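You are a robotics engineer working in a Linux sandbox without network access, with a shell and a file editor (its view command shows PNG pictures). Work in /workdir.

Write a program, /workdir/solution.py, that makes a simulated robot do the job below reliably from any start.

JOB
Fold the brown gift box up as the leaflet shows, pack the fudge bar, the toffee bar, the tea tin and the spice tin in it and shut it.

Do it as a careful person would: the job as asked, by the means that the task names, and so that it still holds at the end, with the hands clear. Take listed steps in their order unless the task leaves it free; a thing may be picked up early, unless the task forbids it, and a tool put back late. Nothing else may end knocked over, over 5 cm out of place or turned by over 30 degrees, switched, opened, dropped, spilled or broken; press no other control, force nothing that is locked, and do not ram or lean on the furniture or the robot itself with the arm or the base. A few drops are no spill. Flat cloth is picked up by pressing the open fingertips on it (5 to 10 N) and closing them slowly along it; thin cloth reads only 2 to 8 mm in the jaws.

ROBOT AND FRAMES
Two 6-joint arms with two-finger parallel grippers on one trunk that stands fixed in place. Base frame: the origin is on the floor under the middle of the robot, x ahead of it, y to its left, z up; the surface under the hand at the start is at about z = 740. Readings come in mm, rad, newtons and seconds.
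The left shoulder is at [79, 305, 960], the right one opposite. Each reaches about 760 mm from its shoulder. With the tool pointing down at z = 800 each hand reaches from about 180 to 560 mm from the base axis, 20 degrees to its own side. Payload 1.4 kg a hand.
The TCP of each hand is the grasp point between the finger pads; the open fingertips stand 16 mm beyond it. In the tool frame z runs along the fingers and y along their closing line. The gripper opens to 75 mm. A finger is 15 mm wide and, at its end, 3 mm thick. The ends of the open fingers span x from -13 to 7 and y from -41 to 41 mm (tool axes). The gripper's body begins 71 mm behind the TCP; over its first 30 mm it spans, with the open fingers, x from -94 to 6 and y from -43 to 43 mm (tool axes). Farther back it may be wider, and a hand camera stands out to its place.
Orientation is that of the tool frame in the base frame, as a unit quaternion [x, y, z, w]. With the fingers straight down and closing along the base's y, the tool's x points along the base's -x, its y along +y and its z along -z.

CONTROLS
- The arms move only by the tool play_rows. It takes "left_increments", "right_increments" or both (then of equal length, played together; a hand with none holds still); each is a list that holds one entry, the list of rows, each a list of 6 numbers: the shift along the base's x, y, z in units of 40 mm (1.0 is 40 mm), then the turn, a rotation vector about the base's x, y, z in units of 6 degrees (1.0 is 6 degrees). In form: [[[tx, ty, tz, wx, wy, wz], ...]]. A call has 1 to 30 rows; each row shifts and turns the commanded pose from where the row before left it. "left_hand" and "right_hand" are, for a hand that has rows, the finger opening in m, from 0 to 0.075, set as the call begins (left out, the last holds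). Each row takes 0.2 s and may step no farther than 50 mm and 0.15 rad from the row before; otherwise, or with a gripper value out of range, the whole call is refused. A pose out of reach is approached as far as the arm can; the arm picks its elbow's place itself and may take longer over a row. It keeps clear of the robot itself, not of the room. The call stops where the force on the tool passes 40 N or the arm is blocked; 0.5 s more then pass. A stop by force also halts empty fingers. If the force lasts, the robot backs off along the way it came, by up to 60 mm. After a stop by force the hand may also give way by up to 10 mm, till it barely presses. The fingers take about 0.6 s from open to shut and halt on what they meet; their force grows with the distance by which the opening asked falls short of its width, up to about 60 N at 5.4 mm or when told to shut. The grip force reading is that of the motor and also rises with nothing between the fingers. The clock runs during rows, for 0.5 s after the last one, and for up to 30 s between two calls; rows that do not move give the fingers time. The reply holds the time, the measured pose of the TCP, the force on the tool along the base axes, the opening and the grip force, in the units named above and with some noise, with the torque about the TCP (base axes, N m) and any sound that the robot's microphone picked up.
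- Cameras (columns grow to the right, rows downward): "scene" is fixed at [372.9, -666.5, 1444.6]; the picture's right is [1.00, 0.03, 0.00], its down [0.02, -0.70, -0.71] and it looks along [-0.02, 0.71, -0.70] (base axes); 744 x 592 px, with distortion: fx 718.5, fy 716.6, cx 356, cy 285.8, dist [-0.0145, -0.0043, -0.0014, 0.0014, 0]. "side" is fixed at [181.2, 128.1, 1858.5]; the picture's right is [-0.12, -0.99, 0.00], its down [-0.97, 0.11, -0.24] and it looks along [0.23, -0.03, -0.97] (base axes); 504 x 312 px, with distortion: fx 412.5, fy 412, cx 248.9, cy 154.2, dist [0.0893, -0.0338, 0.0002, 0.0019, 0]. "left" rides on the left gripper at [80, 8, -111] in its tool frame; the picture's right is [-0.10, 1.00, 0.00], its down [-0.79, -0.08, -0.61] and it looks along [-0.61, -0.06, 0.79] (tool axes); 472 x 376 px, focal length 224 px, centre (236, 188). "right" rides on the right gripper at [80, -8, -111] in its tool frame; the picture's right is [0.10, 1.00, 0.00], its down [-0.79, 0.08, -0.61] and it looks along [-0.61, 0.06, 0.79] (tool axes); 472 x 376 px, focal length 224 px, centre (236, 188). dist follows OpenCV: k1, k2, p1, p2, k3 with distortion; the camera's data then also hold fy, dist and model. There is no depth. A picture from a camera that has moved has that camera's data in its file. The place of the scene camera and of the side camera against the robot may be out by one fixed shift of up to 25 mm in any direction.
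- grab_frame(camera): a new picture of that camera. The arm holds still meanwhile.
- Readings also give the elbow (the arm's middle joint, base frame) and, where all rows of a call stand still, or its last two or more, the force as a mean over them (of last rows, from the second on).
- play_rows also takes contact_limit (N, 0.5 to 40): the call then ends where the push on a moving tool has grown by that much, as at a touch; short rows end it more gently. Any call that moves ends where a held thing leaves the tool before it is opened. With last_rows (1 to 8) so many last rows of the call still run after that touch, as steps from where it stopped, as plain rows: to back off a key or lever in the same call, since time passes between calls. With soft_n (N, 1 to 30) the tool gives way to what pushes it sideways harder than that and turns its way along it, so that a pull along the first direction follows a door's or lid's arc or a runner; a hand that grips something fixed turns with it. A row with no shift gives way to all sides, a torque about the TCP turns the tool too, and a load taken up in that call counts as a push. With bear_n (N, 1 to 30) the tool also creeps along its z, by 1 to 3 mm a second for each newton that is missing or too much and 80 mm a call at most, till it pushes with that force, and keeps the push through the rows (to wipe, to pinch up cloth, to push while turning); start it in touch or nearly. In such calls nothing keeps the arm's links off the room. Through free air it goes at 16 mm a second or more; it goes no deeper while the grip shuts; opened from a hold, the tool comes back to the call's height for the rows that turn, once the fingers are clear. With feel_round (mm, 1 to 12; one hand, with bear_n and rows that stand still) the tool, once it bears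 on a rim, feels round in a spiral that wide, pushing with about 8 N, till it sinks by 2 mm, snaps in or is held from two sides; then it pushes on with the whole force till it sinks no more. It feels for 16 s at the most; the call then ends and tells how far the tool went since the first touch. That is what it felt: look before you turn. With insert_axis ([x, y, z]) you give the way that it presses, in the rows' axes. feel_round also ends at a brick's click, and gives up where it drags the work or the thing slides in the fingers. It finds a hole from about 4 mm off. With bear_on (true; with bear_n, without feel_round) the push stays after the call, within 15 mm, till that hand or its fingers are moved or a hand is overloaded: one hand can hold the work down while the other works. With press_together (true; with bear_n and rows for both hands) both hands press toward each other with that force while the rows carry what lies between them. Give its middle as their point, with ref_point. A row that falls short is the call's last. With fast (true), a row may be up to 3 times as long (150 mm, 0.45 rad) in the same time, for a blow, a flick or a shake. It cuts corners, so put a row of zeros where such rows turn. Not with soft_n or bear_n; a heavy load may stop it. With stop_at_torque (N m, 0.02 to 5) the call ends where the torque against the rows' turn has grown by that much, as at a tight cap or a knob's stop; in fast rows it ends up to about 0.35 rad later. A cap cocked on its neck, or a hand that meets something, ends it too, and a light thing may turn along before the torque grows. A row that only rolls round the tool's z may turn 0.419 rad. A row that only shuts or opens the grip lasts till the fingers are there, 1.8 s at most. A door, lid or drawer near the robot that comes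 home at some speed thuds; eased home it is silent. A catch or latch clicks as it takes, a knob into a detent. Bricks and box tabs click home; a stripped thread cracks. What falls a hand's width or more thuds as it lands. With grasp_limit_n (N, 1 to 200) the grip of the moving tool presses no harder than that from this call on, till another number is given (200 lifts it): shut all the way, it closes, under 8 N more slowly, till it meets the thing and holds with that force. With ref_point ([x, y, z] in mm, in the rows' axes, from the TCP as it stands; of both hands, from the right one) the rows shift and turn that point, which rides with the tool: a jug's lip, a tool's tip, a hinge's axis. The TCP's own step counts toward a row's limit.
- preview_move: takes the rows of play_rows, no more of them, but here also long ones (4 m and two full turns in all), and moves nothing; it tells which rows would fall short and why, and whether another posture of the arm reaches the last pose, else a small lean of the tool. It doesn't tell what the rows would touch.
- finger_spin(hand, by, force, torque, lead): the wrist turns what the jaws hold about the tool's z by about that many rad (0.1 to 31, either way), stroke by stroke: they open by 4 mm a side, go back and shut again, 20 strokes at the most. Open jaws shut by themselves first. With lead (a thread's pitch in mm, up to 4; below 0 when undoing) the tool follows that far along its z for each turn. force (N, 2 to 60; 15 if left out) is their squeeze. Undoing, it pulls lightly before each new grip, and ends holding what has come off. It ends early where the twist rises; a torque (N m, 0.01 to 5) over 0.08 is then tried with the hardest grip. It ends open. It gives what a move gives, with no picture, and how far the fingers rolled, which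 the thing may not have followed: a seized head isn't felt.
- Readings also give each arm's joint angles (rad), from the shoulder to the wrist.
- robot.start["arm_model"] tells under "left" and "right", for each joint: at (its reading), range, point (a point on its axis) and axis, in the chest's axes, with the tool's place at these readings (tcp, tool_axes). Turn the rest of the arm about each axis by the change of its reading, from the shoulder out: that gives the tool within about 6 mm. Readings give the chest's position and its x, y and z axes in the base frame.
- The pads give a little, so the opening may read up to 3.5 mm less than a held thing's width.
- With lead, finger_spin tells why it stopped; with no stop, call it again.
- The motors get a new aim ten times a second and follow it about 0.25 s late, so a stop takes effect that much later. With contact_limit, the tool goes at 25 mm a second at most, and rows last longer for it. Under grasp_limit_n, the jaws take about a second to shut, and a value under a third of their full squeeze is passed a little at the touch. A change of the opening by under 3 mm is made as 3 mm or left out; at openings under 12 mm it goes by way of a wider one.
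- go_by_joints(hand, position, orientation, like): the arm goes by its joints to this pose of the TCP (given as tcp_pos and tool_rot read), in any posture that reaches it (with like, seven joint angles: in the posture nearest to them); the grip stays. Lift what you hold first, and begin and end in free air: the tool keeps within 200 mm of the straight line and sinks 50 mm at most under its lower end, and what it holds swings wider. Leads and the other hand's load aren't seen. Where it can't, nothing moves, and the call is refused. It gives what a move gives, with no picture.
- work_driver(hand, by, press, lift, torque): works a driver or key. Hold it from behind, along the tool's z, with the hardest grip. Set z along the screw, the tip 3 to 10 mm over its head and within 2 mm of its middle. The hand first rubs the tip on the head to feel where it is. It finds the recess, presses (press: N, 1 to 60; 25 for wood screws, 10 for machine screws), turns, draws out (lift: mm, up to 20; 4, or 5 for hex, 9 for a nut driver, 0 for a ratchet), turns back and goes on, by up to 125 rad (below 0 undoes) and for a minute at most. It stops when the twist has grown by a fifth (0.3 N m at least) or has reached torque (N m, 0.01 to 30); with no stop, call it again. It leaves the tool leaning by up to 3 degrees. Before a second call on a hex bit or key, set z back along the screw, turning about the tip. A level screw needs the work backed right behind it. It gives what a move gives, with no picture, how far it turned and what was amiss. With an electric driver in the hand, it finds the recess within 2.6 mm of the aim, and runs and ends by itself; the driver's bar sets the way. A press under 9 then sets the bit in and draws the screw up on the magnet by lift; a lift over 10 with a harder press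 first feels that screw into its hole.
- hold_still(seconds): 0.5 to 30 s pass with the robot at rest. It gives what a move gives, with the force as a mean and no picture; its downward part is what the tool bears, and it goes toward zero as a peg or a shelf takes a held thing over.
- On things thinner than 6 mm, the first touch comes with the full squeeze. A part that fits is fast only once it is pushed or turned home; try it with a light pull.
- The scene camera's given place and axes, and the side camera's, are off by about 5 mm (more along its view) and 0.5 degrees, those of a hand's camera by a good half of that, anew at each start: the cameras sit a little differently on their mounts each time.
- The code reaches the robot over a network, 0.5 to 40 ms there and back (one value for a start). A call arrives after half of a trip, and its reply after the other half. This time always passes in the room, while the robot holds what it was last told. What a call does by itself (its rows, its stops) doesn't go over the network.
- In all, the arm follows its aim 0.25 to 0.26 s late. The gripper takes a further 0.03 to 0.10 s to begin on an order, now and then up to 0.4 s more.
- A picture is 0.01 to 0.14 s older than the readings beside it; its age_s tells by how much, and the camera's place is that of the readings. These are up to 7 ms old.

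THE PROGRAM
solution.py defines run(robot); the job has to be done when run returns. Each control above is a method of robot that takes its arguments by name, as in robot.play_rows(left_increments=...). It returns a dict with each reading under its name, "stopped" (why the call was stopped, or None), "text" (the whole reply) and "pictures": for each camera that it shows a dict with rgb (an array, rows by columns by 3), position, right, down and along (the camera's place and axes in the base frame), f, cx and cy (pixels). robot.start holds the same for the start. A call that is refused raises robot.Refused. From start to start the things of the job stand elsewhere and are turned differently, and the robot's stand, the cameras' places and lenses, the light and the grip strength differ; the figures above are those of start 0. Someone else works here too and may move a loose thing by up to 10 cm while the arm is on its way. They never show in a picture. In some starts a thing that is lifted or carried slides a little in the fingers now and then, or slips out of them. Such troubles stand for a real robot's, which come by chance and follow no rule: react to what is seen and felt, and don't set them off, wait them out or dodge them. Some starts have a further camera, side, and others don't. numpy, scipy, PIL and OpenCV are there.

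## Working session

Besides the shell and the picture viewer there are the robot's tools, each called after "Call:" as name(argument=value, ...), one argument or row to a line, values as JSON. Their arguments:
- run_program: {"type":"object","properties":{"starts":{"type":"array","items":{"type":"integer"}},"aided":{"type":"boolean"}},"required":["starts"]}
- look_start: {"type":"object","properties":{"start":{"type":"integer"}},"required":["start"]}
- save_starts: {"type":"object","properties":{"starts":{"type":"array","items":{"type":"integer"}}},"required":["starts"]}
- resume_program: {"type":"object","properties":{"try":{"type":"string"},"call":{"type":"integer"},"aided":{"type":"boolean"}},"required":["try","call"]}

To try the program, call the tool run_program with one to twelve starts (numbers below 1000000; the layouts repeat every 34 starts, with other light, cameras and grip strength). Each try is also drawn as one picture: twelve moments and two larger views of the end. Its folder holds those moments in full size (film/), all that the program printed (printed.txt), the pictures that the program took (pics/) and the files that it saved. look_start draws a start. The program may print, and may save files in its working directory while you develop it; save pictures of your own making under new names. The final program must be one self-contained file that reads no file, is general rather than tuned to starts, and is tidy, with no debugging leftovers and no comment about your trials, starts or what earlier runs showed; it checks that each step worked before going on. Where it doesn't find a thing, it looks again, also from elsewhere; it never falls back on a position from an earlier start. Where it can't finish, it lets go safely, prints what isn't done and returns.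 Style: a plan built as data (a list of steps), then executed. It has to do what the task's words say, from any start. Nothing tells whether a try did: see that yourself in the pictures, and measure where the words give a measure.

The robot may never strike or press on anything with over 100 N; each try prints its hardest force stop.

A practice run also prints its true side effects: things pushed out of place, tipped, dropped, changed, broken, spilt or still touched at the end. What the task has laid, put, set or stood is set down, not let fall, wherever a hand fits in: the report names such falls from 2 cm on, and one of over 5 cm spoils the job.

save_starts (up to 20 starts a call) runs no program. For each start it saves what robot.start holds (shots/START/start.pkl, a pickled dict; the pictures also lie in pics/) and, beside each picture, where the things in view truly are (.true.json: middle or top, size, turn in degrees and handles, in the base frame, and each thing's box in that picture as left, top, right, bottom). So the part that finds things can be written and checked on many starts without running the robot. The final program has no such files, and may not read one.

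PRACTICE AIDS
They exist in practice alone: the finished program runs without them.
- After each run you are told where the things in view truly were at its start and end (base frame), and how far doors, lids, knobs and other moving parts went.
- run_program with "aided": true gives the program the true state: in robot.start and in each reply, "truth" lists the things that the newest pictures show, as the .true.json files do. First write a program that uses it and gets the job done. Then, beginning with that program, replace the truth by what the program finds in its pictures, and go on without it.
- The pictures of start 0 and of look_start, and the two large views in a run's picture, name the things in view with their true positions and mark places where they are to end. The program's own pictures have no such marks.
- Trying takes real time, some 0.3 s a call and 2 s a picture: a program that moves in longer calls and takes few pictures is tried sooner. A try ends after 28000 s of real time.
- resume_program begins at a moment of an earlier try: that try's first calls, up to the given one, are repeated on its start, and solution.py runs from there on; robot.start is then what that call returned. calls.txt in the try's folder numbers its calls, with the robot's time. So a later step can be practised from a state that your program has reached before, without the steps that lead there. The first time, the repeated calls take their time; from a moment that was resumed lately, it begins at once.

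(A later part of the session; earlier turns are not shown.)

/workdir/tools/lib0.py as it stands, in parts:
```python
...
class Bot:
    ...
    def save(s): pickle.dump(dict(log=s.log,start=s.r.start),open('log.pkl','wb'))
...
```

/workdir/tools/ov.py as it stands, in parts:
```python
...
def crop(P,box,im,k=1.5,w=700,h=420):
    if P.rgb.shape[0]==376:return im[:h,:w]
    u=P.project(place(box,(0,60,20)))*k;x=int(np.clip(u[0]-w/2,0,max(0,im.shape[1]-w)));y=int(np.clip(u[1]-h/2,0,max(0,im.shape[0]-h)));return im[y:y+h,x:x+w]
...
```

```bash
cd /workdir && sed -n 900,1250p solution.py
```

```text
        On a shallow panel the fingers point a little inward, so that its edge does not slip off the outer one.
        """
        arm, move, shallow = self.arm(hand), self.hands.move, self.angles[panel] < 35
        edge = width_of(panel) * cos(self.angles[panel])
        middle, end = (edge - 26, 8) if shallow else (0.6 * edge, 0)

        def astride(tilt, height=0, share=1.0):
            low = 4 + 7 * sin(lean) - 30 * sin(share * tilt)
            return way(self.crease(panel, hand, at), (end + share * (middle - end), 0, low + height), share * tilt, lean)

        tilt = next((t for t in range(-10 if shallow else 0, 0, 2) if arm.margin([astride(t, 20), astride(t)]) > 6), 0)
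        self.approach(arm, lambda: astride(0, 60), 75)
        move(arm, [astride(tilt, 20), astride(tilt, 5)])
        move(arm, astride(tilt))
        move(arm, [astride(tilt, 0, share) for share in (1, 1, 0.8, 0.4, 0)], grip=0, rest=2)
        crease = self.crease(panel, hand, at)
        for _ in range(2):
            if arm.width > 3.5:
                move(arm, way(crease, (end, 0, arm.tip(crease)[2]), lean=lean, force=(0, 0, -2)))
        require(0.8 < arm.width < 5, f'the {panel} is not between the fingers')
        move(arm, way(crease, (0, 0, arm.tip(crease)[2]), lean=lean, force=(0, 0, -4)))
        reach, self.angles[panel] = arm.tip(crease)[2], max(self.angles[panel], spring_back(90))
        return lambda by, press=4: way(self.crease(panel, hand, at), reach * ray(by) + UP * 2 * (press == 0), by - 90, lean,
                                       force=(0, 0, -press))

    def choose_hold(self, panel, holds):
        """The first hand and place along a panel's crease that are well within reach; draws the box nearer if there are none."""
        def margin(hold):
            arm, crease = self.arm(hold[0]), self.crease(panel, *hold)
            goals = [way(crease, (25, 0, 20)), way(crease, (0, 0, 4))]
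            if self.angles[panel] < 15:
                goals += [way(crease, (-18, 0, CARD), roll, 0, 37 - roll / 3, (-roll / 5, 0, -22)) for roll in (-3, 24)]
            return min(arm.margin(goals), (80 + arm.side * crease[1, 3]) / 4, 7)

        for _ in range(4):
            if max(map(margin, holds)) > 3:
                return max(holds, key=margin)
            self.draw_near()
        raise Trouble(f'the {panel} is out of reach')

    def draw_near(self):
        """Slides and turns the box some way toward where it is worked on, with fingertips that press on its floor or lid."""
        options = []
        for arm, y, lean in product(self.hands.arms, (-35, 25, 170, 235), (10, 30, 50)):
            spot = place(self.box, (0, y, 0))
            site, shift = on_table(*spot[:2], heading(spot - arm.base) + 90), place(self.stand(400), (0, y, 0)) - spot
            toward, length = unit(shift) @ site[:3, :3], np.clip(norm(shift), 20, 110)
            stages = ((0, 25, 0, 0), (0, 5, 0, 0), (0, 5, 0, 7), (10, 5, 4.5, 7), (length, 5, 4.5, 7), (length, 5, 0, 0), (length, 30, 0, 0))
            path = [way(site, toward * far + UP * height, lean=lean, force=toward * pull - UP * press) for far, height, pull, press in stages]
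            if arm.margin(path, 0) > 4:
                options.append((norm(shift) - lean - norm(spot - arm.base) / 4, arm, path, y, unit(shift) * (length - 15)))
        require(options, 'the box is out of reach')
        _, arm, path, y, shift = max(options, key=lambda option: option[0])
        self.park(self.other(arm))
        self.travel(arm, path[0], 0)
        self.hands.move(arm, path[1:], step=8)
        lever, spot = self.box[:3, 1] * (y - BLANK_MIDDLE), frame(origin=(0, y, 0))
        swing = np.degrees(np.cross(lever, shift)[2] / (lever @ lever + BLANK_RADIUS ** 2))
        self.box = nudged(self.box @ spot, (*shift[:2], swing)) @ inverse(spot)
        self.travel(arm, arm.nearest(Way(frame(origin=UP * 80) @ path[-1].pose)))
        self.look(arm)

    def drag(self, arm, hold, goal):
        start, path = self.box, []
        for share in np.linspace(0, 1, 5):
            self.box = between(start, goal, share)
            path.append(hold())
        self.hands.move(arm, path, step=15, swing=4)

    def grip_tray(self, at):
        """Takes the locked tray by the top of its near side, above the sweets; gives the hand's way for each tilt of the tray."""
        arm = self.arm('front')

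        def held(angle, press=3, height=34):
            crease = self.crease('back wall')
            grip = way(self.crease('near side', 'front', at), (0, 0, height), lean=lean, force=(0, 0, -press))
            return Way(crease @ frame(turn((0, 1, 0), angle)) @ inverse(crease) @ grip.pose, grip.wrench)

        for lean in 50, 35, 20, 5:
            if arm.margin([held(0), held(0, 0, 70)], 40) > 3:
                break
        self.park(self.other(arm))
        self.approach(arm, lambda: held(0, 0, 75), 40)
        self.hands.move(arm, held(0, 0))
        self.hands.move(arm, grip=0, rest=3)
        require(0.8 < arm.width < 5, 'the near side is not between the fingers')
        return held

    def shift_box(self, x, aside=100):
        """Slides the box back to where it is worked on, if it has left that place."""
        shift, spin = gap(self.box, self.stand(x, aside))
        if abs(shift[0]) < 14 and abs(shift[1]) < 25 and np.degrees(norm(spin)) < 5:
            return
        if self.angles['inner wall'] == 90:
            hand, at, held = 'front', -20, self.grip_tray(-20)
            self.drag(self.arm(hand), lambda: held(0, 0), self.stand(x, aside))
        else:
            hand, at = self.choose_hold('near side', SIDE_HOLDS[1:])
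            self.park(self.other(self.arm(hand)))
            bent = self.pinch('near side', hand, at)
            self.drag(self.arm(hand), lambda: bent(90, 0), self.stand(x, aside))
        self.hands.move(self.arm(hand), grip=40, rest=2)
        self.inspect(hand, at)

    def gauge(self, panel, hand, at, steep):
        """Measures how far a panel stands up: from above if it may be steep, from further in if it is shallow."""
        arm = self.arm(hand)
        self.park(self.other(arm))
        self.travel(arm, arm.nearest(way(self.crease(panel, hand, at), (-35 if steep else -135, 0, 85))), 75)
        self.look(arm, [bends(panel, 15, 45, 65) if steep else bends(panel, 4, 20)])
        if steep and self.angles[panel] < 38:
            self.gauge(panel, hand, at, False)

    def fold_panel(self, panel, holds, angle, folded_at, left_at):
        """Pries a panel up, folds it so far over that it stays up, and slides the box to where it is needed next."""
        if self.doubts:
            self.gauge(panel, *self.choose_hold(panel, holds), True)
        self.doubts = [bends(panel, 4, 20, 45, 65)]
        for attempt in range(6):
            if self.angles['near side'] > 35 and self.box[0, 3] < NEAREST_STAND:
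                self.shift_box(378)
            hand, at = self.choose_hold(panel, holds)
            arm, width = self.arm(hand), width_of(panel)
            self.park(self.other(arm))
            if self.angles[panel] > 17 - attempt:
                break
            self.approach(arm, lambda: way(self.crease(panel, hand, at), (width - 32, 0, 60)), 75)
            strokes = [(16, 12), (32, 10)] if self.angles[panel] < 7 else [(40, 10)]
            narrowest = self.pry(arm, self.crease(panel, hand, at), width, strokes, 25 if attempt else 22)
            self.gauge(panel, hand, at, narrowest < 44)
        bent = self.pinch(panel, hand, at)
        self.drag(arm, lambda: bent(90, 0), self.stand(folded_at))
        angle = next((by for by in range(angle, 90, -3) if arm.margin([bent(90), bent(by)], 0) > 3), 90)
        self.hands.move(arm, [bent(by) for by in np.linspace(90, angle, 6)], swing=6, rest=1)
        path, self.angles[panel] = [bent(by) for by in np.linspace(angle, 90, 4)], spring_back(angle)
        self.box = self.stand(left_at)
        self.hands.move(arm, [*path, bent(90, 0)], swing=7, step=15)
        self.hands.move(arm, grip=40, rest=2)
        self.gauge(panel, hand, at, True)
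        require(self.angles[panel] > min(spring_back(angle) - 18, 45), f'the {panel} does not stay up')

    def pin(self, hand, y, tilt, lean):
        """Lets the other hand pin the card to the table, with shut fingers that lean away from this hand."""
        arm, end = self.other(self.arm(hand)), ENDS[hand]
        self.travel(self.arm(hand), way(self.site((0, y + 170 * end), (1, 0), (0, end)), (0, 0, 90), lean=25))
        site = self.site((0, y), (0, end), (-1, 0))
        self.travel(arm, way(site, (0, 0, 25), tilt, lean), 0)
        self.hands.move(arm, [way(site, (0, 0, 5), tilt, lean, force=(0, 0, -press)) for press in (0, 16)], step=8)

    def press_over(self, panel, hand, at, angle, push, lean):
        """Presses a raised panel over with the fingertips, harder and harder, until it has reached an angle."""
        arm, width, rest = self.arm(hand), width_of(panel), self.angles[panel]
        radius, corner = width - 12, np.array([3, 0, CARD / 2 + 7 * sin(lean)])
        self.approach(arm, lambda: way(self.crease(panel, hand, at), (width * cos(rest) + 18, 0, 75), lean=lean), 0)
        crease = self.crease(panel, hand, at)

        def against(by, force=0.0):
            return way(crease, radius * ray(by) + CARD / 2 * ray(by - 90) + corner, lean=lean, force=ray(by + 88) * force)

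        def reached():
            return heading((arm.tip(crease) - corner)[::2]) % 360 + 2

        self.hands.move(arm, way(crease, (width * cos(rest) + 18, 0, radius * sin(rest)), lean=lean))
        self.hands.move(arm, [against(by, np.clip((by - rest) / 90, 0, 0.55) * push) for by in (min(rest, 80), 85, 100, 115, 130)]
                        + [against(138, push)], step=10)
        for force in push * np.arange(4, 9) / 3:
            before = reached()
            self.hands.move(arm, against(min(angle, before + 6), force), rest=1)
            if before > angle - 4:
                break
        self.angles[panel] = spring_back(min(angle, reached()))
        self.hands.move(arm, [against(by) for by in (135, 110, 80)], step=15)

    def sweep_ear(self, ear, hand):
        """Sweeps an ear round its crease, well past square. It is pushed low and far out, so that the side stays put."""
        arm, side, end = self.arm(hand), PANELS[PANELS[ear].parent].out[0], ENDS[hand]
        rest, wall = min(0, self.angles[ear]), self.angles[PANELS[ear].parent]
        more = 1.2 * (ear == 'far back ear') + 1.2 * (self.angles[ear] > 45)

        def hinge():
            return self.site((side * 85, end * 75.8), (-side, 0), (0, end))

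        def sweep(angle, tilt, push=0.0):
            radius, inward, height = (np.interp(angle, (0, 40, 90, 140), v) for v in ((45, 46, 43, 40), (0, 2, 0, -3), (18, 20, 23, 23)))
            point = (radius * sin(angle) + inward - 5 * cos(angle), radius * cos(angle) + np.interp(angle, (0, 30), (3, 7)), height)
            return way(hinge(), point, np.interp(angle, (50, 130), (tilt, 0)), 36, force=(push * cos(angle), -push * sin(angle), 0))

        def outside(tilt, height=18):
            return way(hinge(), (58 * sin(rest) - 40 * cos(wall) - 18, 58 * cos(rest) - 9, height), tilt * (side < 0), 36)

        tilt = next((t for t in range(20, 0, -4) if arm.margin([outside(t), sweep(0, t)], 0) > 4), 0)
        self.approach(arm, lambda: outside(tilt, 72), 0)
        self.hands.move(arm, arm.nearest(outside(tilt)), step=15)
        self.hands.move(arm, [sweep(166 * share, tilt, 0.5 + 1.4 * share + more * share ** 3) for share in np.linspace(0, 1, 8)],
                        step=18, rest=1)
        self.hands.move(arm, [sweep(angle, 0) for angle in range(135, 59, -25)], step=20)
        self.angles[ear] = spring_back(162)

    def square_up(self, panels, hand, pin, at, stroke, *details):
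        """Works on some panels, while the other hand pins the card, until they are seen to stay about square."""
        edges = [PANELS[panel].parent for panel in panels if panel.endswith('ear')] + list(panels)
        self.inspect(hand, at, edges=edges)
        for least in 82, 82, 80:
            slack = [panel for panel in panels if self.angles[panel] < least]
            if slack:
                self.shift_box(390)
                self.pin(hand, *pin)
                for panel in slack:
                    stroke(self, panel, hand, *details)
                self.inspect(hand, at, edges=edges)
        require(min(self.angles[panel] for panel in panels) > 65, 'a panel does not stay folded')

    def straighten(self, side):
        """Pinches a side, which the work on its ears has pushed outward, upright again."""
        arm = self.arm('front')
        self.shift_box(390)
        self.park(self.other(arm))
        self.hands.move(arm, self.pinch(side, 'front', -25)(94), rest=1)
        self.hands.move(arm, grip=40, rest=2)
        self.inspect('front', -75, edges=[side])
        require(self.angles[side] > 72, f'the {side} does not stay up')

    def start_front(self):
        """Tips the box onto its front wall, which the table then bends up far enough for a finger to get under it."""
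        arm = self.arm('front')
        self.shift_box(390)
        self.park(self.other(arm))
        held, crease = self.pinch('near side', 'front', -25, -5)(88, 3), self.crease('front wall')
        path = [Way(crease @ frame(turn((0, 1, 0), angle)) @ inverse(crease) @ held.pose, held.wrench) for angle in range(0, 61, 15)]
        self.hands.move(arm, path, swing=7.5, rest=1)
        self.hands.move(arm, path[-2::-1], swing=7.5)
        self.hands.move(arm, grip=40, rest=2)
        self.angles['front wall'] = 20
        self.inspect('front', -170, [bends('front wall', 5, 25)])
        require(self.angles['front wall'] > 11, 'the front wall does not stay up')

    def roll_front(self):
        """Scoops the front wall up and rolls the inner wall over the ears, with the other finger behind the front wall."""
        arm, move, crease = self.arm('front'), self.hands.move, self.crease('front wall')
        wall, bend = self.angles['front wall'], np.clip(self.angles['wall top'] + self.angles['inner wall'], 0, 125)

        def scoop(angle):
            return way(crease, 88 * ray(angle), np.interp(angle, (40, 80), (-45, -30)), force=ray(angle + 90) * min(2, angle / 25))

        def over(wall, bend, push, clear=CARD / 2):
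            point = 52.4 * ray(wall) + 6.7 * ray(wall + min(bend, 100)) + 35 * ray(wall + bend) + clear * ray(wall + bend - 90)
            return way(crease, point, np.interp(bend, (100, 150), (-30, 0)), shift=25, force=ray(wall + bend + 90) * push)

        if wall + bend < 62:
            self.travel(arm, way(crease, (125, 0, 60), -45), 0)
            move(arm, way(crease, (112, 0, 14), -45))
            move(arm, [scoop(angle) for angle in range(10, 71, 20)] + [way(crease, (28, 0, 68), -30)], step=14)
            move(arm, grip=50, rest=1)
        else:
            self.travel(arm, over(wall, bend, 0, 20), 50)
            move(arm, [over(angle, bend, 1.5) for angle in np.linspace(wall, 85, 4)], step=8)
        move(arm, over(90, bend, 2.5))
        move(arm, [over(90, by, 4.5 + by / 100) for by in np.linspace(bend, 150, 7)[1:]], step=6, swing=4)

    def seat_tabs(self):
        """Squeezes the inner wall against the front wall, low down, and slides its tabs down into their slots."""
        arm, holder, move, crease = self.arm('front'), self.arm('lid'), self.hands.move, self.crease('front wall')
        pinning = holder.goal
        for tilt, widest in (-4, 11), (-8, 12), (0, 14), (-8, 14):
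            if not holder.goal.wrench.any():
                move(holder, pinning)
            move(arm, [way(crease, (-9, 0, 18)), way(crease, (-9, 0, 10))], grip=28, step=6)
            move(arm, way(crease, (-5, 0, 17), tilt), grip=0, step=3, rest=2)
            if 5 < arm.width < widest:
                with suppress(Trouble):
                    move(arm, grip=0, grasp_limit_n=11, rest=3)
                    move(arm, way(crease, (-4, 0, 15), 4, force=(6, 0, 0)), swing=2, rest=1)
                    move(arm, way(crease, (-4, 0, 10), 4, force=(6, 0, -22)), step=0.5, rest=2)
                    move(arm, way(crease, (-4, 0, 8), 2))
            if self.has_clicked():
                break
        move(arm, way(crease, (-6, 0, 8)), grip=24 if self.has_clicked() else 75)
        move(arm, [way(crease, (-6, 0, 70)), way(crease, (25, 0, 100))], step=15)

    def has_clicked(self):
        return 'click' in self.hands.heard

    def looks_rolled_in(self, y):
        self.inspect('front', y, self.doubts)
        return self.angles['front wall'] > 78 and sum(self.angles[panel] for panel in FRONT) > 235

    def press_front(self):
        """Presses on the top of the front wall and gives its height."""
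        arm, top = self.arm('front'), self.site((0, -73), (1, 0), (0, -1))
        self.hands.move(arm, way(top, (0, 0, 68)))
        self.hands.move(arm, [way(top, (0, 0, 54), force=(0, 0, -press)) for press in (0, 24)], step=5, rest=2)
        height = arm.tip(top)[2]
        self.hands.move(arm, [way(top, (0, 0, 54)), way(top, (0, 0, 80))])
        return height

    def lock_front(self):
        if self.doubts and not self.has_clicked() and self.looks_rolled_in(-180) and self.looks_rolled_in(-110):
            self.press_front()
            self.inspect('front', -180, self.doubts)
        if not self.has_clicked():
            self.doubts = [[dict(zip(FRONT, state)) for state in FRONT_STATES]]
            self.shift_box(390)
            self.pin('front', 5, 30, 15)
            self.roll_front()
            self.seat_tabs()
            require(self.has_clicked(), 'the tabs have not clicked home')
        self.doubts = []
        self.angles.update(dict.fromkeys([*FRONT, 'near side', 'far side', 'near front ear', 'far front ear'], 90))
        self.inspect('front', -110)
        require(abs(self.press_front() - 53) < 9, 'the front wall is not pressed home')

    def raise_back(self):
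        """Tips the tray onto its back wall, which the table thus folds up, and sets it down where both hands reach it.

        An ear that hinders the back wall levers the front wall's tabs up, so these are then pressed home again.
        """
        arm, move = self.arm('front'), self.hands.move
        self.doubts = [bends('back wall', 5, 20, 35, 50)]
        self.shift_box(388)
        held = self.grip_tray(20)

        def tipped(angle, press):
            self.box = self.stand(385, 100 + 1.7 * angle)
            return held(angle, press)

        move(arm, [tipped(0, 0), *[tipped(angle, 3) for angle in range(11, 89, 11)]], swing=7, rest=4)
        move(arm, [tipped(angle, 1) for angle in range(77, -1, -11)], swing=7)
        self.box, self.angles['back wall'] = self.stand(385, 30), 32
        move(arm, held(0, 0))
        move(arm, grip=40, rest=2)
        self.inspect('front', -20, self.doubts)
        if self.angles['back wall'] < 27:
            self.press_front()
        require(self.angles['back wall'] > 20, 'the back wall does not stay up')

    def swing_lid(self):
        """Pushes the lid up and over with one finger; the other one ends behind the back wall, as a brace."""
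        arm, holder, move = self.arm('lid'), self.arm('front'), self.hands.move
        crease, rest = self.crease('back wall'), self.angles['back wall']

        def behind(back, lid, along, tilt, torque=170):
            return way(crease, on_lid(back, lid, along), tilt, shift=35, force=ray(back + lid + 100) * torque / along)

        corner = on_lid(rest, self.angles['lid'], 148)
        self.hands.travel(holder, way(crease, (-150, 0, 70), 55), height=90, grip=0)
        move(holder, [way(crease, (-150, 0, 52), 55, force=(0, 0, -press)) for press in (0, 12)], step=8)
        self.hands.travel(arm, way(crease, corner + (35, 0, -22), -20, shift=35), height=corner[2] + 75, grip=70)
        path = [behind(back, 0, 126, np.interp(back, (50, 90), (-30, -45)), 130) for back in range(90, int(rest) + 15, -15)]
        path += [way(crease, corner + (-8, 0, -22), -20, shift=35)]
        move(arm, path[::-1] + [behind(90, lid, along, -45) for lid, along in ((10, 80), (22, 52), (36, 50), (50, 50))], step=18)
        move(holder, [Way(holder.goal.pose), way(crease, (-175, 0, 70), 55), way(crease, (-195, 0, 110), 45)])
```

```bash
cd /workdir && sed -n 1250,1580p solution.py
```

```text
        move(holder, [Way(holder.goal.pose), way(crease, (-175, 0, 70), 55), way(crease, (-195, 0, 110), 45)])
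        move(arm, behind(90, 65, 50, -45), step=5, rest=1)
        self.angles.update({'back wall': 90, 'lid': 65})
        self.look(holder, [bends('lid', 42, 62)], pinned=True)
        if self.angles['lid'] < 52:
            move(arm, [behind(90, 30, 50, -45, 0), way(crease, (140, 0, 90), -30, shift=35)], step=15)
            self.angles.update({'back wall': 46, 'lid': 20})
            raise Trouble('a wing does not go in')

    def tuck_flap(self):
        """Straddles the lid's corner, so that one finger steers the flap in behind the front wall, and presses the lid home."""
        arm, brace, move, crease = self.arm('front'), self.arm('lid'), self.hands.move, self.crease('back wall')
        lid, self.angles['flap'] = self.angles['lid'], 90

        def fork(lid, inward, push=0, press=0, rise=0):
            return way(crease, on_lid(90, lid, 148 - inward) + UP * (rise - 3), 22, shift=-18.5, force=(push, 0, -press))

        def behind(lid, press):
            return way(crease, on_lid(90, lid, 52), -36, shift=35, force=(0, 0, -press))

        move(arm, [fork(lid, -35, rise=35), fork(lid, 15, rise=35)], grip=37)
        move(arm, [fork(lid, 15), fork(65, 15, 0, 1), fork(66, 32, 5, 1.5)], step=6, rest=1)
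        move(arm, fork(79, 30, 4, 3), step=6, rest=1)
        move(brace, behind(82, 6))
        move(arm, [fork(79, 22), fork(79, 5, rise=35)], step=10)
        move(brace, behind(90, 14), rest=1)
        move(arm, way(crease, (-135, 0, 85), 30), grip=0)
        move(arm, [way(crease, (-132, 0, 56), 30, force=(0, 0, -press)) for press in (2, 18)], step=8, rest=2)
        move(arm, [way(crease, (-132, 0, height), 30) for height in (56, 120)])
        move(brace, [behind(90, 0), Way(frame(origin=UP * 70) @ behind(90, 0).pose)])
        self.angles['lid'] = 90

    def is_shut(self):
        """Measures the lid, which is down if it hides the sweets. Its green print could pass for the tea tin."""
        arm = self.overlook('front', -40)
        picture = self.picture(arm)
        shown = [self.holds(found.site) for name in SWEETS if name != 'tea tin' for found in sight_sweet(picture, SWEETS[name])]
        down = self.angles['flap'] == 90 and not any(shown)
        self.look(arm, [[{'back wall': back, 'lid': lid} for back, lid in (LID_DOWN if down else LID_UP)]])
        return down and self.angles['back wall'] + self.angles['lid'] > 170

    def shut_lid(self):
        if not self.is_shut():
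            self.shift_box(385, 30)
            self.swing_lid()
            self.tuck_flap()
            require(self.is_shut(), 'the lid does not stay shut')


# ---------------------------------------------------------------- packing

Grip = namedtuple('Grip', 'arm spin lean')
SLOTS = {(False, 'front'): (-34, -25), (True, 'front'): (37, -30), (False, 'lid'): (37, 33), (True, 'lid'): (-34, 38)}
FLAP_LINE = -68
FREE_SPOT = np.array([430, 400])


def fits_box(name, spin, lean):
    """Whether a sweet that is gripped this way can be set down between the walls."""
    return 0 <= lean <= 20 and (SWEETS[name].round or spin % 180 == 0)


def brushes(pose, points):
    """Whether the open hand in a pose would touch one of some points."""
    x, y, z = place(inverse(pose), points).T
    height = TIP[2] - z
    fingers = (height > -3) & (x < 12) & (x > -14 - height) & (abs(y) < 48 + height / 8)
    return (fingers & (x > -100) | (np.hypot(x - 80, z + 111) < 35) & (abs(y) < 40)).any()


class Packing:
    """Moves the sweets."""

    def obstacles(self, but):
        """Points on the raised edges of the box and on the sweets."""
        rim = self.rim()
        tops = [place(site, corners_of(SWEETS[name])[1::2]) for name, site in self.sweets.items() if name != but]
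        return np.vstack([rim[rim[:, 2] > TABLE + 8], *[(top[:, None] * 2 + top).reshape(-1, 3) / 3 for top in tops]])

    def choose_grip(self, name, site):
        """The handiest grip on a sweet at a site that is within reach and clear of the other things, if there is one."""
        points, options = self.obstacles(name), []
        for arm, spin, lean in product(self.hands.arms, range(0, 360, 15 if SWEETS[name].round else 90), range(-30, 51, 10)):
            toward = arm.base - site[:3, 3]
            twisted = abs((heading(site[:, 1]) + spin - heading(toward) + 180) % 360 - 180)
            if twisted < 125 and norm(toward) < 530 + 5 * abs(lean):
                awkward = 200 * (not fits_box(name, spin, lean)) + 30 * (not fits_box(name, spin, 0))
                options.append((norm(toward) / 8 + abs(lean - 10) + twisted / 8 + awkward, Grip(arm, spin, lean)))
        for _, grip in sorted(options, key=lambda option: option[0]):
            path = [self.over(site, grip, height) for height in (35, 10)]
            if not brushes(path[1].pose, points) and grip.arm.margin(path) > 4:
                return grip
        return None

    def rake(self, name):
        """Pushes a sweet some way with the shut fingertips, as nearly toward the free side of the table as they can."""
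        spot, points = self.sweets[name][:3, 3], self.obstacles(name)
        arm = self.hands.arms[int(spot[1] < 0)]
        outward, free = spot - arm.base, unit((*FREE_SPOT * (1, arm.side), TABLE) - spot)
        for slant, tilt in product(sorted(range(-40, 41, 10), key=abs), range(0, 66, 13)):
            toward = turn(UP, slant) @ free
            sense = 1 if np.cross(outward, toward)[2] > 0 else -1
            path = [way(on_table(*(spot + toward * far)[:2], heading(sense * outward)), UP * height, sense * tilt)
                    for far, height in ((-50, 45), (-50, 10), (25, 10), (15, 45))]
            if norm((points - spot + toward * 50)[:, :2]).min() > 20 and arm.margin(path, 0) > 1:
                self.park(self.other(arm))
                self.travel(arm, arm.nearest(path[0]), 0)
                self.hands.move(arm, path, step=8)
                self.park(arm)
                return self.find_sweets([name])
        raise Trouble(f'the {name} cannot be reached')

    def over(self, site, grip, height, along=0):
        return way(site @ frame(turn(UP, grip.spin)), (0, along, height), lean=grip.lean)

    def holds(self, site):
        return (abs(place(inverse(self.box), site[:3, 3])[:2]) < (68, 62)).all()

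    def is_packed(self, name):
        return self.holds(self.sweets[name])

    def resight(self, name, arm):
        """Looks at a sweet again; gives by how many mm or degrees it was off, or infinity if it is not seen."""
        site = self.sweets[name]
        if self.spot_sweets(self.picture(arm), [name]):
            return np.inf
        shift, spin = gap(site, self.sweets[name])
        swing = 0 if SWEETS[name].round else (np.degrees(spin[2]) + 90) % 180 - 90
        self.sweets[name] = frame(origin=shift) @ site @ frame(turn(UP, swing))
        return max(norm(shift), abs(swing))

    def hover(self, name):
        """Brings a hand close over a sweet and sees it there; gives the grip, or None if the sweet is in the folded box."""
        for attempt in range(6):
            site = self.sweets[name]
            if self.is_packed(name) and self.angles['front wall'] > 70:
                return None
            grip = self.choose_grip(name, site)
            if not grip:
                self.rake(name)
                continue
            arm = grip.arm
            self.park(self.other(arm))
            self.travel(arm, arm.nearest(self.over(site, grip, 65, 55 * sin(grip.lean))), 75)
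            off = self.resight(name, arm)
            path = [self.over(self.sweets[name], grip, height) for height in (35, 10)]
            if off == np.inf:
                self.park(arm)
                self.find_sweets([name])
            elif off < 15 and arm.margin(path) > 1:
                self.hands.move(arm, path[0])
                off = self.resight(name, arm)
                if off < 10 or off == np.inf and attempt > 1:
                    return grip
        raise Trouble(f'the {name} does not stay put')

    def carry(self, name, grip, target, height):
        """Takes the sweet under the hand, sets it down at a target and looks at it there."""
        arm, move, source = grip.arm, self.hands.move, self.sweets[name]
        move(arm, self.over(source, grip, 35))
        move(arm, self.over(source, grip, 10), step=12)
        require(arm.tip(source)[2] < 18, f'a finger stands on the {name}')
        move(arm, grip=0, grasp_limit_n=15, rest=5)
        require(abs(arm.width - SWEETS[name].size[grip.spin % 180 == 90]) < 7, f'the {name} is not between the fingers')
        _, along, low = arm.tip(source @ frame(turn(UP, grip.spin)))
        self.put_back = arm, self.over(source, grip, low, along), height
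        self.hands.travel(arm, arm.nearest(self.over(target, grip, min(height, 75), along)), height)
        move(arm, self.over(target, grip, low - 1, along), step=12)
        self.put_back, self.sweets[name] = None, on_table(*target[:2, 3], heading(target[:, 0]))
        move(arm, grip=arm.width + 11, rest=1)
        move(arm, [self.over(target, grip, 35, along), arm.nearest(self.over(target, grip, 65, along))])
        move(arm, grip=75)
        require(not self.spot_sweets(self.picture(arm), [name]), f'the {name} is not where it was put')

    def is_in_the_way(self, spot, room):
        """Whether a spot lies where the box will be slid along or worked on."""
        outline = place(inverse(self.box), self.rim())[::3]
        swept = np.vstack([place(between(self.box, self.stand(380), share), outline) for share in np.linspace(0, 1, 8)])
        return norm(swept[:, :2] - spot).min() < 50 + room or spot[0] < 585 + room and -370 - room < spot[1] * self.mirror < 320 + room

    def set_aside(self, name, grip):
        """Moves the sweet under the hand to a free spot from which it can be packed."""
        others = [site[:2, 3] for other, site in self.sweets.items() if other != name]

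        def cost(spot):
            crowd = max(0, 125 - min(norm(spot - other) for other in others))
            return crowd * 10 + 500 * self.is_in_the_way(spot, 15) + norm(spot - FREE_SPOT * (1, grip.arm.side))

        spots = np.array(list(product(range(370, 531, 20), range(340, 561, 20)))) * (1, grip.arm.side)
        for spot, swing in product(sorted(spots, key=cost)[:20], (90, 0, 180)):
            target = on_table(*spot, heading(spot - grip.arm.base[:2]) + swing - grip.spin)
            if grip.arm.margin([self.over(target, grip, 10), self.over(target, grip, 45)]) > 4:
                return self.carry(name, grip, target, max(45, self.obstacles(name)[:, 2].max() - TABLE + 22))
        raise Trouble(f'there is no room for the {name}')

    def clear_way(self):
        self.park(*self.hands.arms)
        self.spot_sweets(self.picture(), SWEETS)
        for name in sorted(SWEETS, key=lambda name: not SWEETS[name].round):
            grip = self.is_in_the_way(self.sweets[name][:2, 3], 0) and self.hover(name)
            if grip:
                self.set_aside(name, grip)

    def berth(self, spot, hand, grip):
        """The site of a sweet at a spot on the box's floor, when a hand has it between jaws that close across the box."""
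        return frame(turn(UP, heading(self.box[:, 1] * ENDS[hand]) - 90 - grip.spin), place(self.box, (*spot, CARD)))

    def pack(self, name):
        grip = self.hover(name)
        if grip and not fits_box(name, *grip[1:]):
            self.set_aside(name, grip)
            grip = self.hover(name)
        if grip:
            own = 'lid' if grip.arm is self.arm('lid') else 'front'
            taken = [place(inverse(self.box), site[:3, 3]) for other, site in self.sweets.items() if self.is_packed(other)]
            slots = [SLOTS[SWEETS[name].round, end] for end in sorted(ENDS, key=lambda end: end != own)]
            slot = max(slots, key=lambda slot: min([50] + [norm(spot[:2] - slot) for spot in taken]))
            self.carry(name, grip, self.berth(slot, own, grip), 80 if own == 'front' else self.rim()[:, 2].max() - TABLE + 45)
        require(self.is_packed(name), f'the {name} is not in the box')

    def foremost(self):
        """Looks into the box; gives the room that the sweets leave for the flap, and the sweet that leaves the least."""
        arm = self.overlook('front', -10)
        self.look(arm)
        picture, rooms = self.picture(arm), []
        for name, sweet in SWEETS.items():
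            self.sweets[name] = next((site for site, _ in sight_sweet(picture, sweet) if self.holds(site)), self.sweets[name])
            rooms.append((place(inverse(self.box) @ self.sweets[name], corners_of(sweet))[:, 1].min() - FLAP_LINE, name))
        return min(rooms)

    def clear_flap(self):
        """Sets any sweet that the flap would come down on further into the box."""
        room, name = self.foremost()
        for least in 4, 3, 1:
            if room < least:
                grip, (x, y, _) = Grip(self.arm('front'), 0, 10), place(inverse(self.box), self.sweets[name][:3, 3])
                self.sweets[name] = self.berth((x, y), 'front', grip)
                self.travel(grip.arm, self.over(self.sweets[name], grip, 70), SWEETS[name].size[0] + 13)
                self.carry(name, grip, self.berth((x, y + 10 - room), 'front', grip), 20)
                room, name = self.foremost()
        require(room > 0, f'the {name} is in the way of the flap')


# ---------------------------------------------------------------- the job

class Job(Looking, Folding, Packing):
    def __init__(self, robot):
        self.robot, self.hands = robot, Hands(robot)
        self.box, self.mirror, self.angles, self.sweets = None, 1, dict(FLAT), {}
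        self.scene, self.put_back, self.doubts, self.dice = None, None, [], np.random.default_rng(0)

    def arm(self, hand):
        return self.hands.arms[int(ENDS[hand] * self.mirror < 0)]

    def other(self, arm):
        return self.hands.arms[arm.side > 0]

    def let_go(self):
        """Sets down what is held, eases off and draws both hands away."""
        if self.put_back and self.put_back[0].width > 15:
            with suppress(Trouble):
                self.hands.travel(*self.put_back)
        self.put_back = None
        for arm in self.arm('front'), self.arm('lid'):
            with suppress(Trouble):
                here = arm.pose
                self.hands.move(arm, Way(here), grip=75 if arm.width > 0.8 else None, rest=2)
                self.hands.move(arm, arm.nearest(Way(here @ frame(origin=(0, 0, -60)))), step=12)
        for arm in self.arm('front'), self.arm('lid'):
            with suppress(Trouble):
                self.park(arm)

    def take_stock(self):
        """Finds everything anew after a mishap."""
        if self.scene is not None:
            self.spot_sweets(self.picture(), [name for name in self.sweets if not self.is_packed(name)])
            with suppress(Trouble):
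                self.inspect('front', -60, self.doubts)

    def execute(self, step):
        self.doubts = []
        for attempt in range(ATTEMPTS):
            try:
                if attempt:
                    self.take_stock()
                step.action(self, *step.details)
                return True
            except (Trouble, self.robot.Refused, ValueError, IndexError, cv2.error) as trouble:
                print(f'{step.title}: {trouble}')
                self.let_go()
        return False


Step = namedtuple('Step', 'title action details', defaults=[()])
ATTEMPTS = 6
PLAN = [
    Step('find the box', Job.calibrate),
    Step('find the sweets', Job.find_sweets),
    Step('make room', Job.clear_way),
    Step('fold the near side up', Job.fold_panel, ('near side', SIDE_HOLDS, 120, 375, 380)),
    Step('fold the far side up', Job.fold_panel, ('far side', [('front', -20), ('front', -50)], 140, 370, 390)),
    Step('square the sides', Job.square_up, (('far side', 'near side'), 'front', Pin(55, 25, 20), -75, Job.press_over, -30, 160, 9, 30)),
    Step('fold the front ears in', Job.square_up, (('far front ear', 'near front ear'), 'front', Pin(55, 25, 20), -75, Job.sweep_ear)),
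    Step('fold the back ears in', Job.square_up, (('far back ear', 'near back ear'), 'lid', Pin(-10, 30, 15), 75, Job.sweep_ear)),
    Step('straighten the far side', Job.straighten, ('far side',)),
    Step('start the front wall', Job.start_front),
    Step('lock the front wall', Job.lock_front),
    Step('fold the near wing', Job.fold_panel, ('near wing', [('lid', 218)], 120, 385, 385)),
    Step('fold the far wing', Job.fold_panel, ('far wing', [('lid', 218)], 120, 385, 388)),
    Step('fold the flap', Job.fold_panel, ('flap', [('lid', 0)], 135, 385, 388)),
    Step('square the wings', Job.square_up, (('far wing', 'near wing'), 'lid', Pin(145, 30, 0), 240, Job.press_over, 222, 172, 6, 20)),
    Step('fold the back wall up', Job.raise_back),
    *[Step(f'pack the {name}', Job.pack, (name,)) for name in SWEETS],
    Step('leave room for the flap', Job.clear_flap),
    Step('shut the lid', Job.shut_lid),
]


def run(robot):
    job = Job(robot)
    for number, step in enumerate(PLAN):
        if not job.execute(step):
            print('Not done:', ', '.join(step.title for step in PLAN[number:]))
            return
    job.let_go()
    print('The box is folded, packed and shut.')
```

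```bash
cd /workdir && sed -n 50,75p runs/073_start230/calls.txt | tr '\n' ';'; ls runs/073_start230/pics | grep png | head -30 | tr '\n' ' '; python3 -c "
from PIL import Image
import glob
fs=sorted(glob.glob('runs/073_start230/pics/*.png'))[:24]
W=Image.new('RGB',(1800,1000))
from PIL import ImageDraw
for i,f in enumerate(fs):
    im=Image.open(f).convert('RGB'); im.thumbnail((300,250)); ImageDraw.Draw(im).text((2,2),f.split('/')[-1],fill='yellow'); W.paste(im,((i%6)*300,(i//6)*250))
W.save('/tmp/chk.png')
"
```

```text
50 79.1 s grab_frame;51 81.5 s play_rows;52 82.2 s go_by_joints;53 83.4 s play_rows;54 84.9 s play_rows;55 86.1 s play_rows;56 87.6 s play_rows;57 89.0 s play_rows;58 92.3 s play_rows;59 92.3 s grab_frame;60 93.2 s grab_frame;61 96.3 s play_rows;62 96.3 s grab_frame;63 98.5 s play_rows;64 98.6 s grab_frame;65 101.7 s play_rows;66 101.7 s grab_frame;67 106.0 s play_rows;68 106.0 s grab_frame;69 110.4 s play_rows;70 110.4 s grab_frame;71 113.6 s play_rows;72 113.6 s grab_frame;73 117.2 s play_rows;74 117.2 s grab_frame;75 122.2 s play_rows;000_left.png 000_right.png 000_scene.png 000_side.png 004_scene.png 005_scene.png 007_left.png 010_left.png 012_left.png 025_scene.png 026_scene.png 028_left.png 031_left.png 033_left.png 036_left.png 038_left.png 041_left.png 053_scene.png 054_scene.png 056_left.png 059_left.png 061_left.png 073_scene.png 074_scene.png 076_left.png 079_left.png 081_left.png 084_left.png 086_left.png 089_left.png 
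```

View /tmp/chk.png

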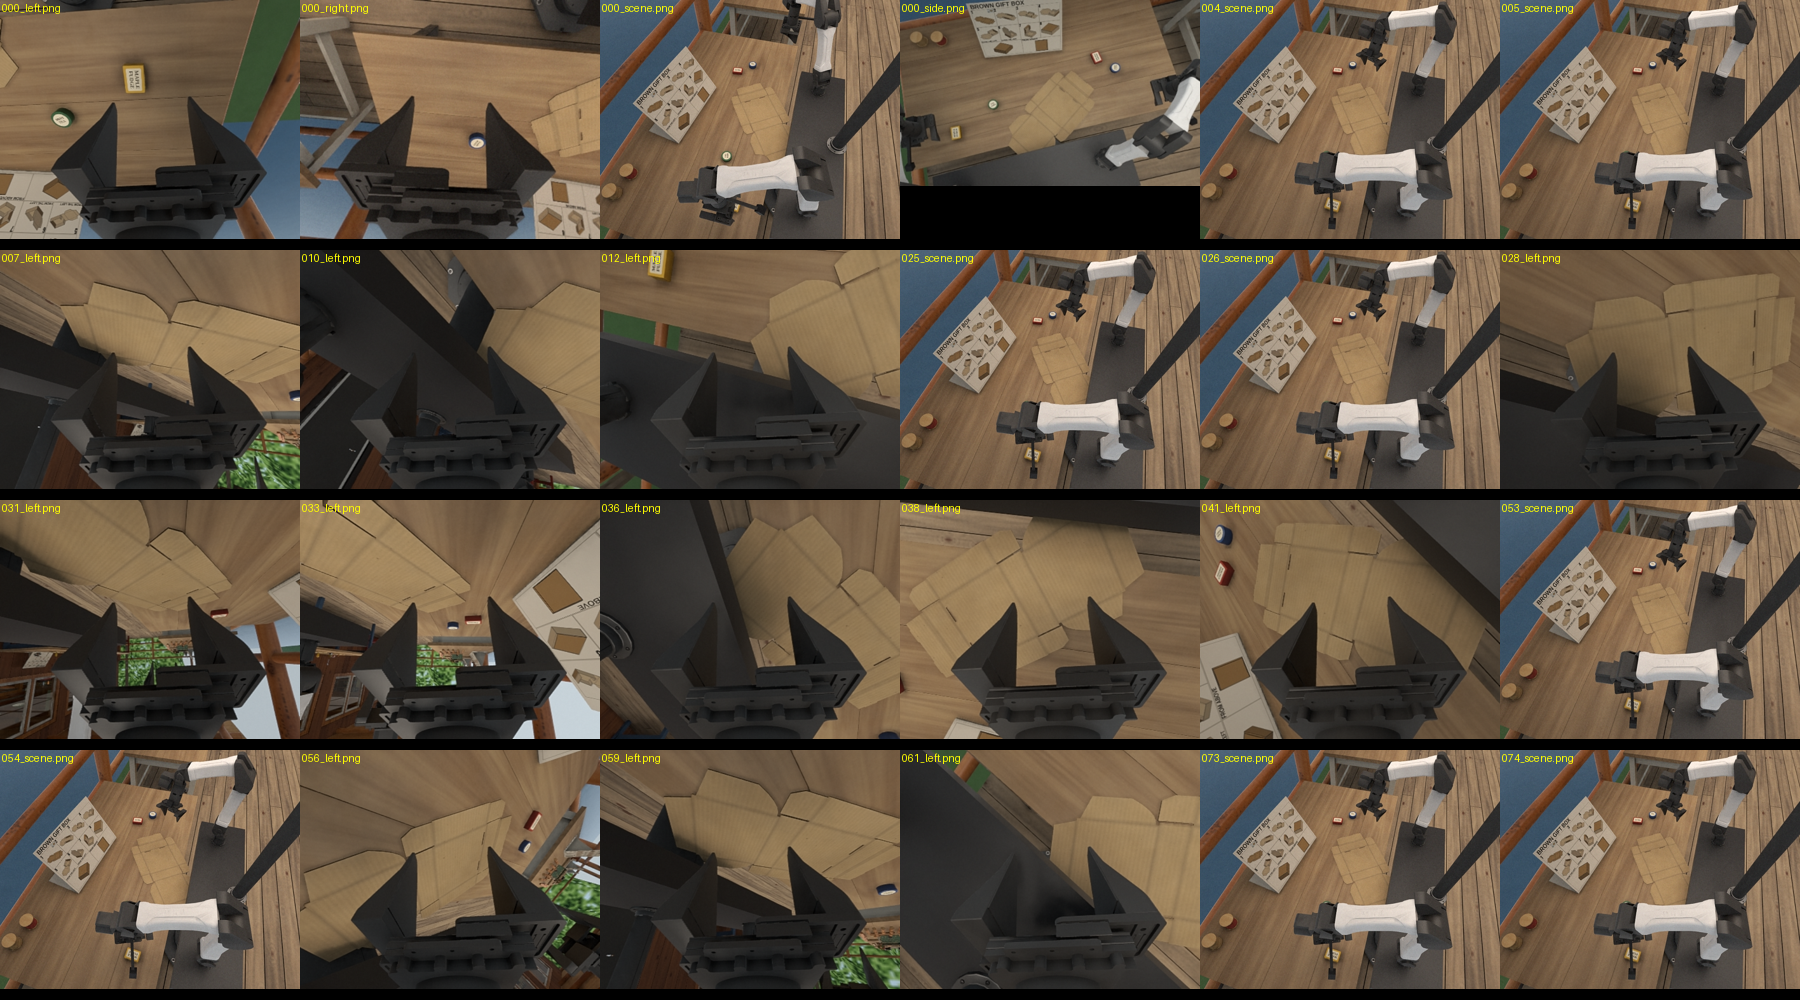

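```bash
cd /workdir && cat > solution.py <<'EOF'
def run(robot):
    t = robot.start.get('text', '')
    print(robot.start.get('stopped'), '|', ' / '.join(l for l in t.split('\n') if not l.startswith(('left_', 'right_', 'chest', 'time')))[:600])
EOF
```

```text
(no output)
```

Call:
resume_program(
  try="073_start230",
  call=11,
)

```text
start 230: the program ran to its end; ended at 19 s after 0 calls; force stops 0; side effects: none; picture: runs/074_start230/film.png
truly, at the start (base frame, mm): brown gift box middle [348.0, -187.0, 741.0], turned 35.0 degrees; fudge bar middle [336.0, 348.0, 751.0], turned -2.0 degrees; brown gift box inside top [347.0, -186.0, 743.0], turned 35.0 degrees; toffee bar middle [555.0, -441.0, 751.0], turned 8.0 degrees; tea tin middle [432.0, 145.0, 751.0], turned 105.0 degrees; spice tin middle [475.0, -520.0, 751.0], turned 162.0 degrees; brown gift box left front ear middle [318.0, -336.0, 741.0], turned to -0.0 degrees (shut 90.0, open 0.0); brown gift box right lid wing middle [310.0, 40.0, 741.0], turned to 0.0 degrees (shut 90.0, open 0.0); brown gift box lid flap middle [176.0, 58.0, 741.0], turned to 0.0 degrees (shut 90.0, open 0.0); brown gift box inner wall middle [441.0, -320.0, 741.0], turned to -0.0 degrees (shut 90.0, open 0.0); brown gift box left side middle [258.0, -250.0, 741.0], turned to 0.0 degrees (shut 90.0, open 0.0); brown gift box wall top middle [424.0, -297.0, 741.0], turned to -0.0 degrees (shut 90.0, open 0.0); brown gift box front wall middle [408.0, -273.0, 741.0], turned to -0.0 degrees (shut 90.0, open 0.0)
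truly, at the end (base frame, mm): brown gift box middle [348.0, -187.0, 741.0], turned 35.0 degrees; fudge bar middle [336.0, 348.0, 751.0], turned -2.0 degrees; brown gift box inside top [347.0, -186.0, 743.0], turned 35.0 degrees; toffee bar middle [555.0, -441.0, 751.0], turned 8.0 degrees; tea tin middle [432.0, 145.0, 751.0], turned 105.0 degrees; spice tin middle [475.0, -520.0, 751.0], turned 162.0 degrees; brown gift box lid flap middle [176.0, 58.0, 741.0], turned to 0.0 degrees (shut 90.0, open 0.0); brown gift box lid middle [230.0, -20.0, 741.0], turned to -0.0 degrees (shut 90.0, open 0.0); brown gift box right lid wing middle [310.0, 40.0, 741.0], turned to 0.0 degrees (shut 90.0, open 0.0); brown gift box left lid wing middle [147.0, -74.0, 741.0], turned to 0.0 degrees (shut 90.0, open 0.0); brown gift box back wall middle [287.0, -101.0, 741.0], turned to -0.0 degrees (shut 90.0, open 0.0); brown gift box left front ear middle [318.0, -336.0, 741.0], turned to -0.0 degrees (shut 90.0, open 0.0); brown gift box right back ear middle [377.0, -39.0, 741.0], turned to 0.0 degrees (shut 90.0, open 0.0); brown gift box front wall middle [408.0, -273.0, 741.0], turned to -0.0 degrees (shut 90.0, open 0.0); brown gift box wall top middle [424.0, -297.0, 741.0], turned to -0.0 degrees (shut 90.0, open 0.0); brown gift box left side middle [258.0, -250.0, 741.0], turned to 0.0 degrees (shut 90.0, open 0.0)
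truly, parts that move: brown gift box left front ear turns from 90 (shut) to 0 (open) degrees: -0 at the start, -0 to -0 on the way, -0 at the end; brown gift box right lid wing turns from 90 (shut) to 0 (open) degrees: 0 at the start, 0 to 0 on the way, 0 at the end; brown gift box lid flap turns from 90 (shut) to 0 (open) degrees: 0 at the start, 0 to 0 on the way, 0 at the end; brown gift box inner wall turns from 90 (shut) to 0 (open) degrees: -0 at the start, -0 to -0 on the way, -0 at the end; brown gift box left side turns from 90 (shut) to 0 (open) degrees: 0 at the start, 0 to 0 on the way, 0 at the end; brown gift box wall top turns from 90 (shut) to 0 (open) degrees: -0 at the start, -0 to -0 on the way, -0 at the end; brown gift box front wall turns from 90 (shut) to 0 (open) degrees: -0 at the start, -0 to -0 on the way, -0 at the end; brown gift box lid turns from 90 (shut) to 0 (open) degrees: -0 at the start, -0 to -0 on the way, -0 at the end
None | left hand out of reach, approached as far as the arm can: row 6 (row 6: the arm would meet the robot's body; short by 17.0 mm and 0.122 rad) / left joints allow a turn about the tool's z of: [0.698, 0.0]
```

Call:
resume_program(
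  try="073_start230",
  call=51,
)

```text
start 230: the program ran to its end; ended at 81 s after 0 calls; force stops 0; side effects: none; picture: runs/075_start230/film.png
truly, at the start (base frame, mm): brown gift box middle [348.0, -187.0, 741.0], turned 35.0 degrees; fudge bar middle [336.0, 348.0, 751.0], turned -2.0 degrees; brown gift box inside top [347.0, -186.0, 743.0], turned 35.0 degrees; toffee bar middle [555.0, -441.0, 751.0], turned 8.0 degrees; tea tin middle [432.0, 145.0, 751.0], turned 105.0 degrees; spice tin middle [475.0, -520.0, 751.0], turned 162.0 degrees; brown gift box left front ear middle [318.0, -336.0, 741.0], turned to -0.0 degrees (shut 90.0, open 0.0); brown gift box right lid wing middle [310.0, 40.0, 741.0], turned to 0.0 degrees (shut 90.0, open 0.0); brown gift box lid flap middle [176.0, 58.0, 741.0], turned to 0.0 degrees (shut 90.0, open 0.0); brown gift box inner wall middle [441.0, -320.0, 741.0], turned to -0.0 degrees (shut 90.0, open 0.0); brown gift box left side middle [258.0, -250.0, 741.0], turned to 0.0 degrees (shut 90.0, open 0.0); brown gift box wall top middle [424.0, -297.0, 741.0], turned to -0.0 degrees (shut 90.0, open 0.0); brown gift box front wall middle [408.0, -273.0, 741.0], turned to -0.0 degrees (shut 90.0, open 0.0)
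truly, at the end (base frame, mm): brown gift box middle [348.0, -187.0, 741.0], turned 35.0 degrees; fudge bar middle [336.0, 348.0, 751.0], turned -2.0 degrees; brown gift box inside top [347.0, -186.0, 743.0], turned 35.0 degrees; toffee bar middle [555.0, -441.0, 751.0], turned 8.0 degrees; tea tin middle [432.0, 145.0, 751.0], turned 105.0 degrees; spice tin middle [475.0, -520.0, 751.0], turned 162.0 degrees; brown gift box lid middle [230.0, -20.0, 741.0], turned to -0.0 degrees (shut 90.0, open 0.0); brown gift box lid flap middle [176.0, 58.0, 741.0], turned to 0.0 degrees (shut 90.0, open 0.0); brown gift box left lid wing middle [147.0, -74.0, 741.0], turned to 0.0 degrees (shut 90.0, open 0.0); brown gift box right lid wing middle [310.0, 40.0, 741.0], turned to 0.0 degrees (shut 90.0, open 0.0); brown gift box back wall middle [287.0, -101.0, 741.0], turned to -0.0 degrees (shut 90.0, open 0.0); brown gift box left front ear middle [318.0, -336.0, 741.0], turned to -0.0 degrees (shut 90.0, open 0.0); brown gift box left back ear middle [198.0, -165.0, 741.0], turned to 0.0 degrees (shut 90.0, open 0.0); brown gift box right back ear middle [377.0, -39.0, 741.0], turned to 0.0 degrees (shut 90.0, open 0.0); brown gift box front wall middle [408.0, -273.0, 741.0], turned to -0.0 degrees (shut 90.0, open 0.0); brown gift box wall top middle [424.0, -297.0, 741.0], turned to -0.0 degrees (shut 90.0, open 0.0)
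truly, parts that move: brown gift box left front ear turns from 90 (shut) to 0 (open) degrees: -0 at the start, -0 to -0 on the way, -0 at the end; brown gift box right lid wing turns from 90 (shut) to 0 (open) degrees: 0 at the start, 0 to 0 on the way, 0 at the end; brown gift box lid flap turns from 90 (shut) to 0 (open) degrees: 0 at the start, 0 to 0 on the way, 0 at the end; brown gift box inner wall turns from 90 (shut) to 0 (open) degrees: -0 at the start, -0 to -0 on the way, -0 at the end; brown gift box left side turns from 90 (shut) to 0 (open) degrees: 0 at the start, 0 to 0 on the way, 0 at the end; brown gift box wall top turns from 90 (shut) to 0 (open) degrees: -0 at the start, -0 to -0 on the way, -0 at the end; brown gift box front wall turns from 90 (shut) to 0 (open) degrees: -0 at the start, -0 to -0 on the way, -0 at the end; brown gift box lid turns from 90 (shut) to 0 (open) degrees: -0 at the start, -0 to -0 on the way, -0 at the end
None | left hand out of reach, approached as far as the arm can: row 8 (row 8: the arm would meet the robot's body; short by 6.0 mm and 0.105 rad) / left joints allow a turn about the tool's z of: [1.222, 0.0]
```

```bash
cd /workdir && cp core.py solution.py && cmp solution.py runs/073_start230/solution.py && echo restored
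```

```text
restored
```

```bash
cd /workdir && ls runs/074_start230/pics runs/075_start230/pics | tail -30 | tr '\n' ' '; ls shots | tr '\n' ' '; cat runs/073_start230/pics/012_left.json; echo; cat runs/073_start230/pics/061_left.json; echo
```

```text
0 1 10 11 12 13 14 15 16 17 18 19 2 20 21 22 23 24 25 26 27 28 29 3 30 31 32 33 4 5 6 7 8 9 {"position": [202.0, 30.6, 1043.4], "right": [0.1716, -0.9646, -0.1999], "down": [-0.9673, -0.2035, 0.1516], "along": [-0.1869, 0.1674, -0.968], "f": 223.9, "cx": 236.0, "cy": 188.0, "age_s": 0.024}
{"position": [181.3, 37.7, 1029.7], "right": [0.6319, -0.7649, -0.125], "down": [-0.756, -0.6438, 0.1185], "along": [-0.1711, 0.0196, -0.985], "f": 223.9, "cx": 236.0, "cy": 188.0, "age_s": 0.013}
ls: cannot access 'runs/075_start230/pics': No such file or directory
```

```bash
cd /workdir && python3 -c "
from PIL import Image
W=Image.new('RGB',(1280,800))
for i,r in enumerate(('074','075')):
    im=Image.open(f'runs/{r}_start230/film.png').convert('RGB'); w,h=im.size; W.paste(im.crop((0,h-400,1280,h)),(0,400*i))
W.save('/tmp/chk.png')
"
```

```text
(no output)
```

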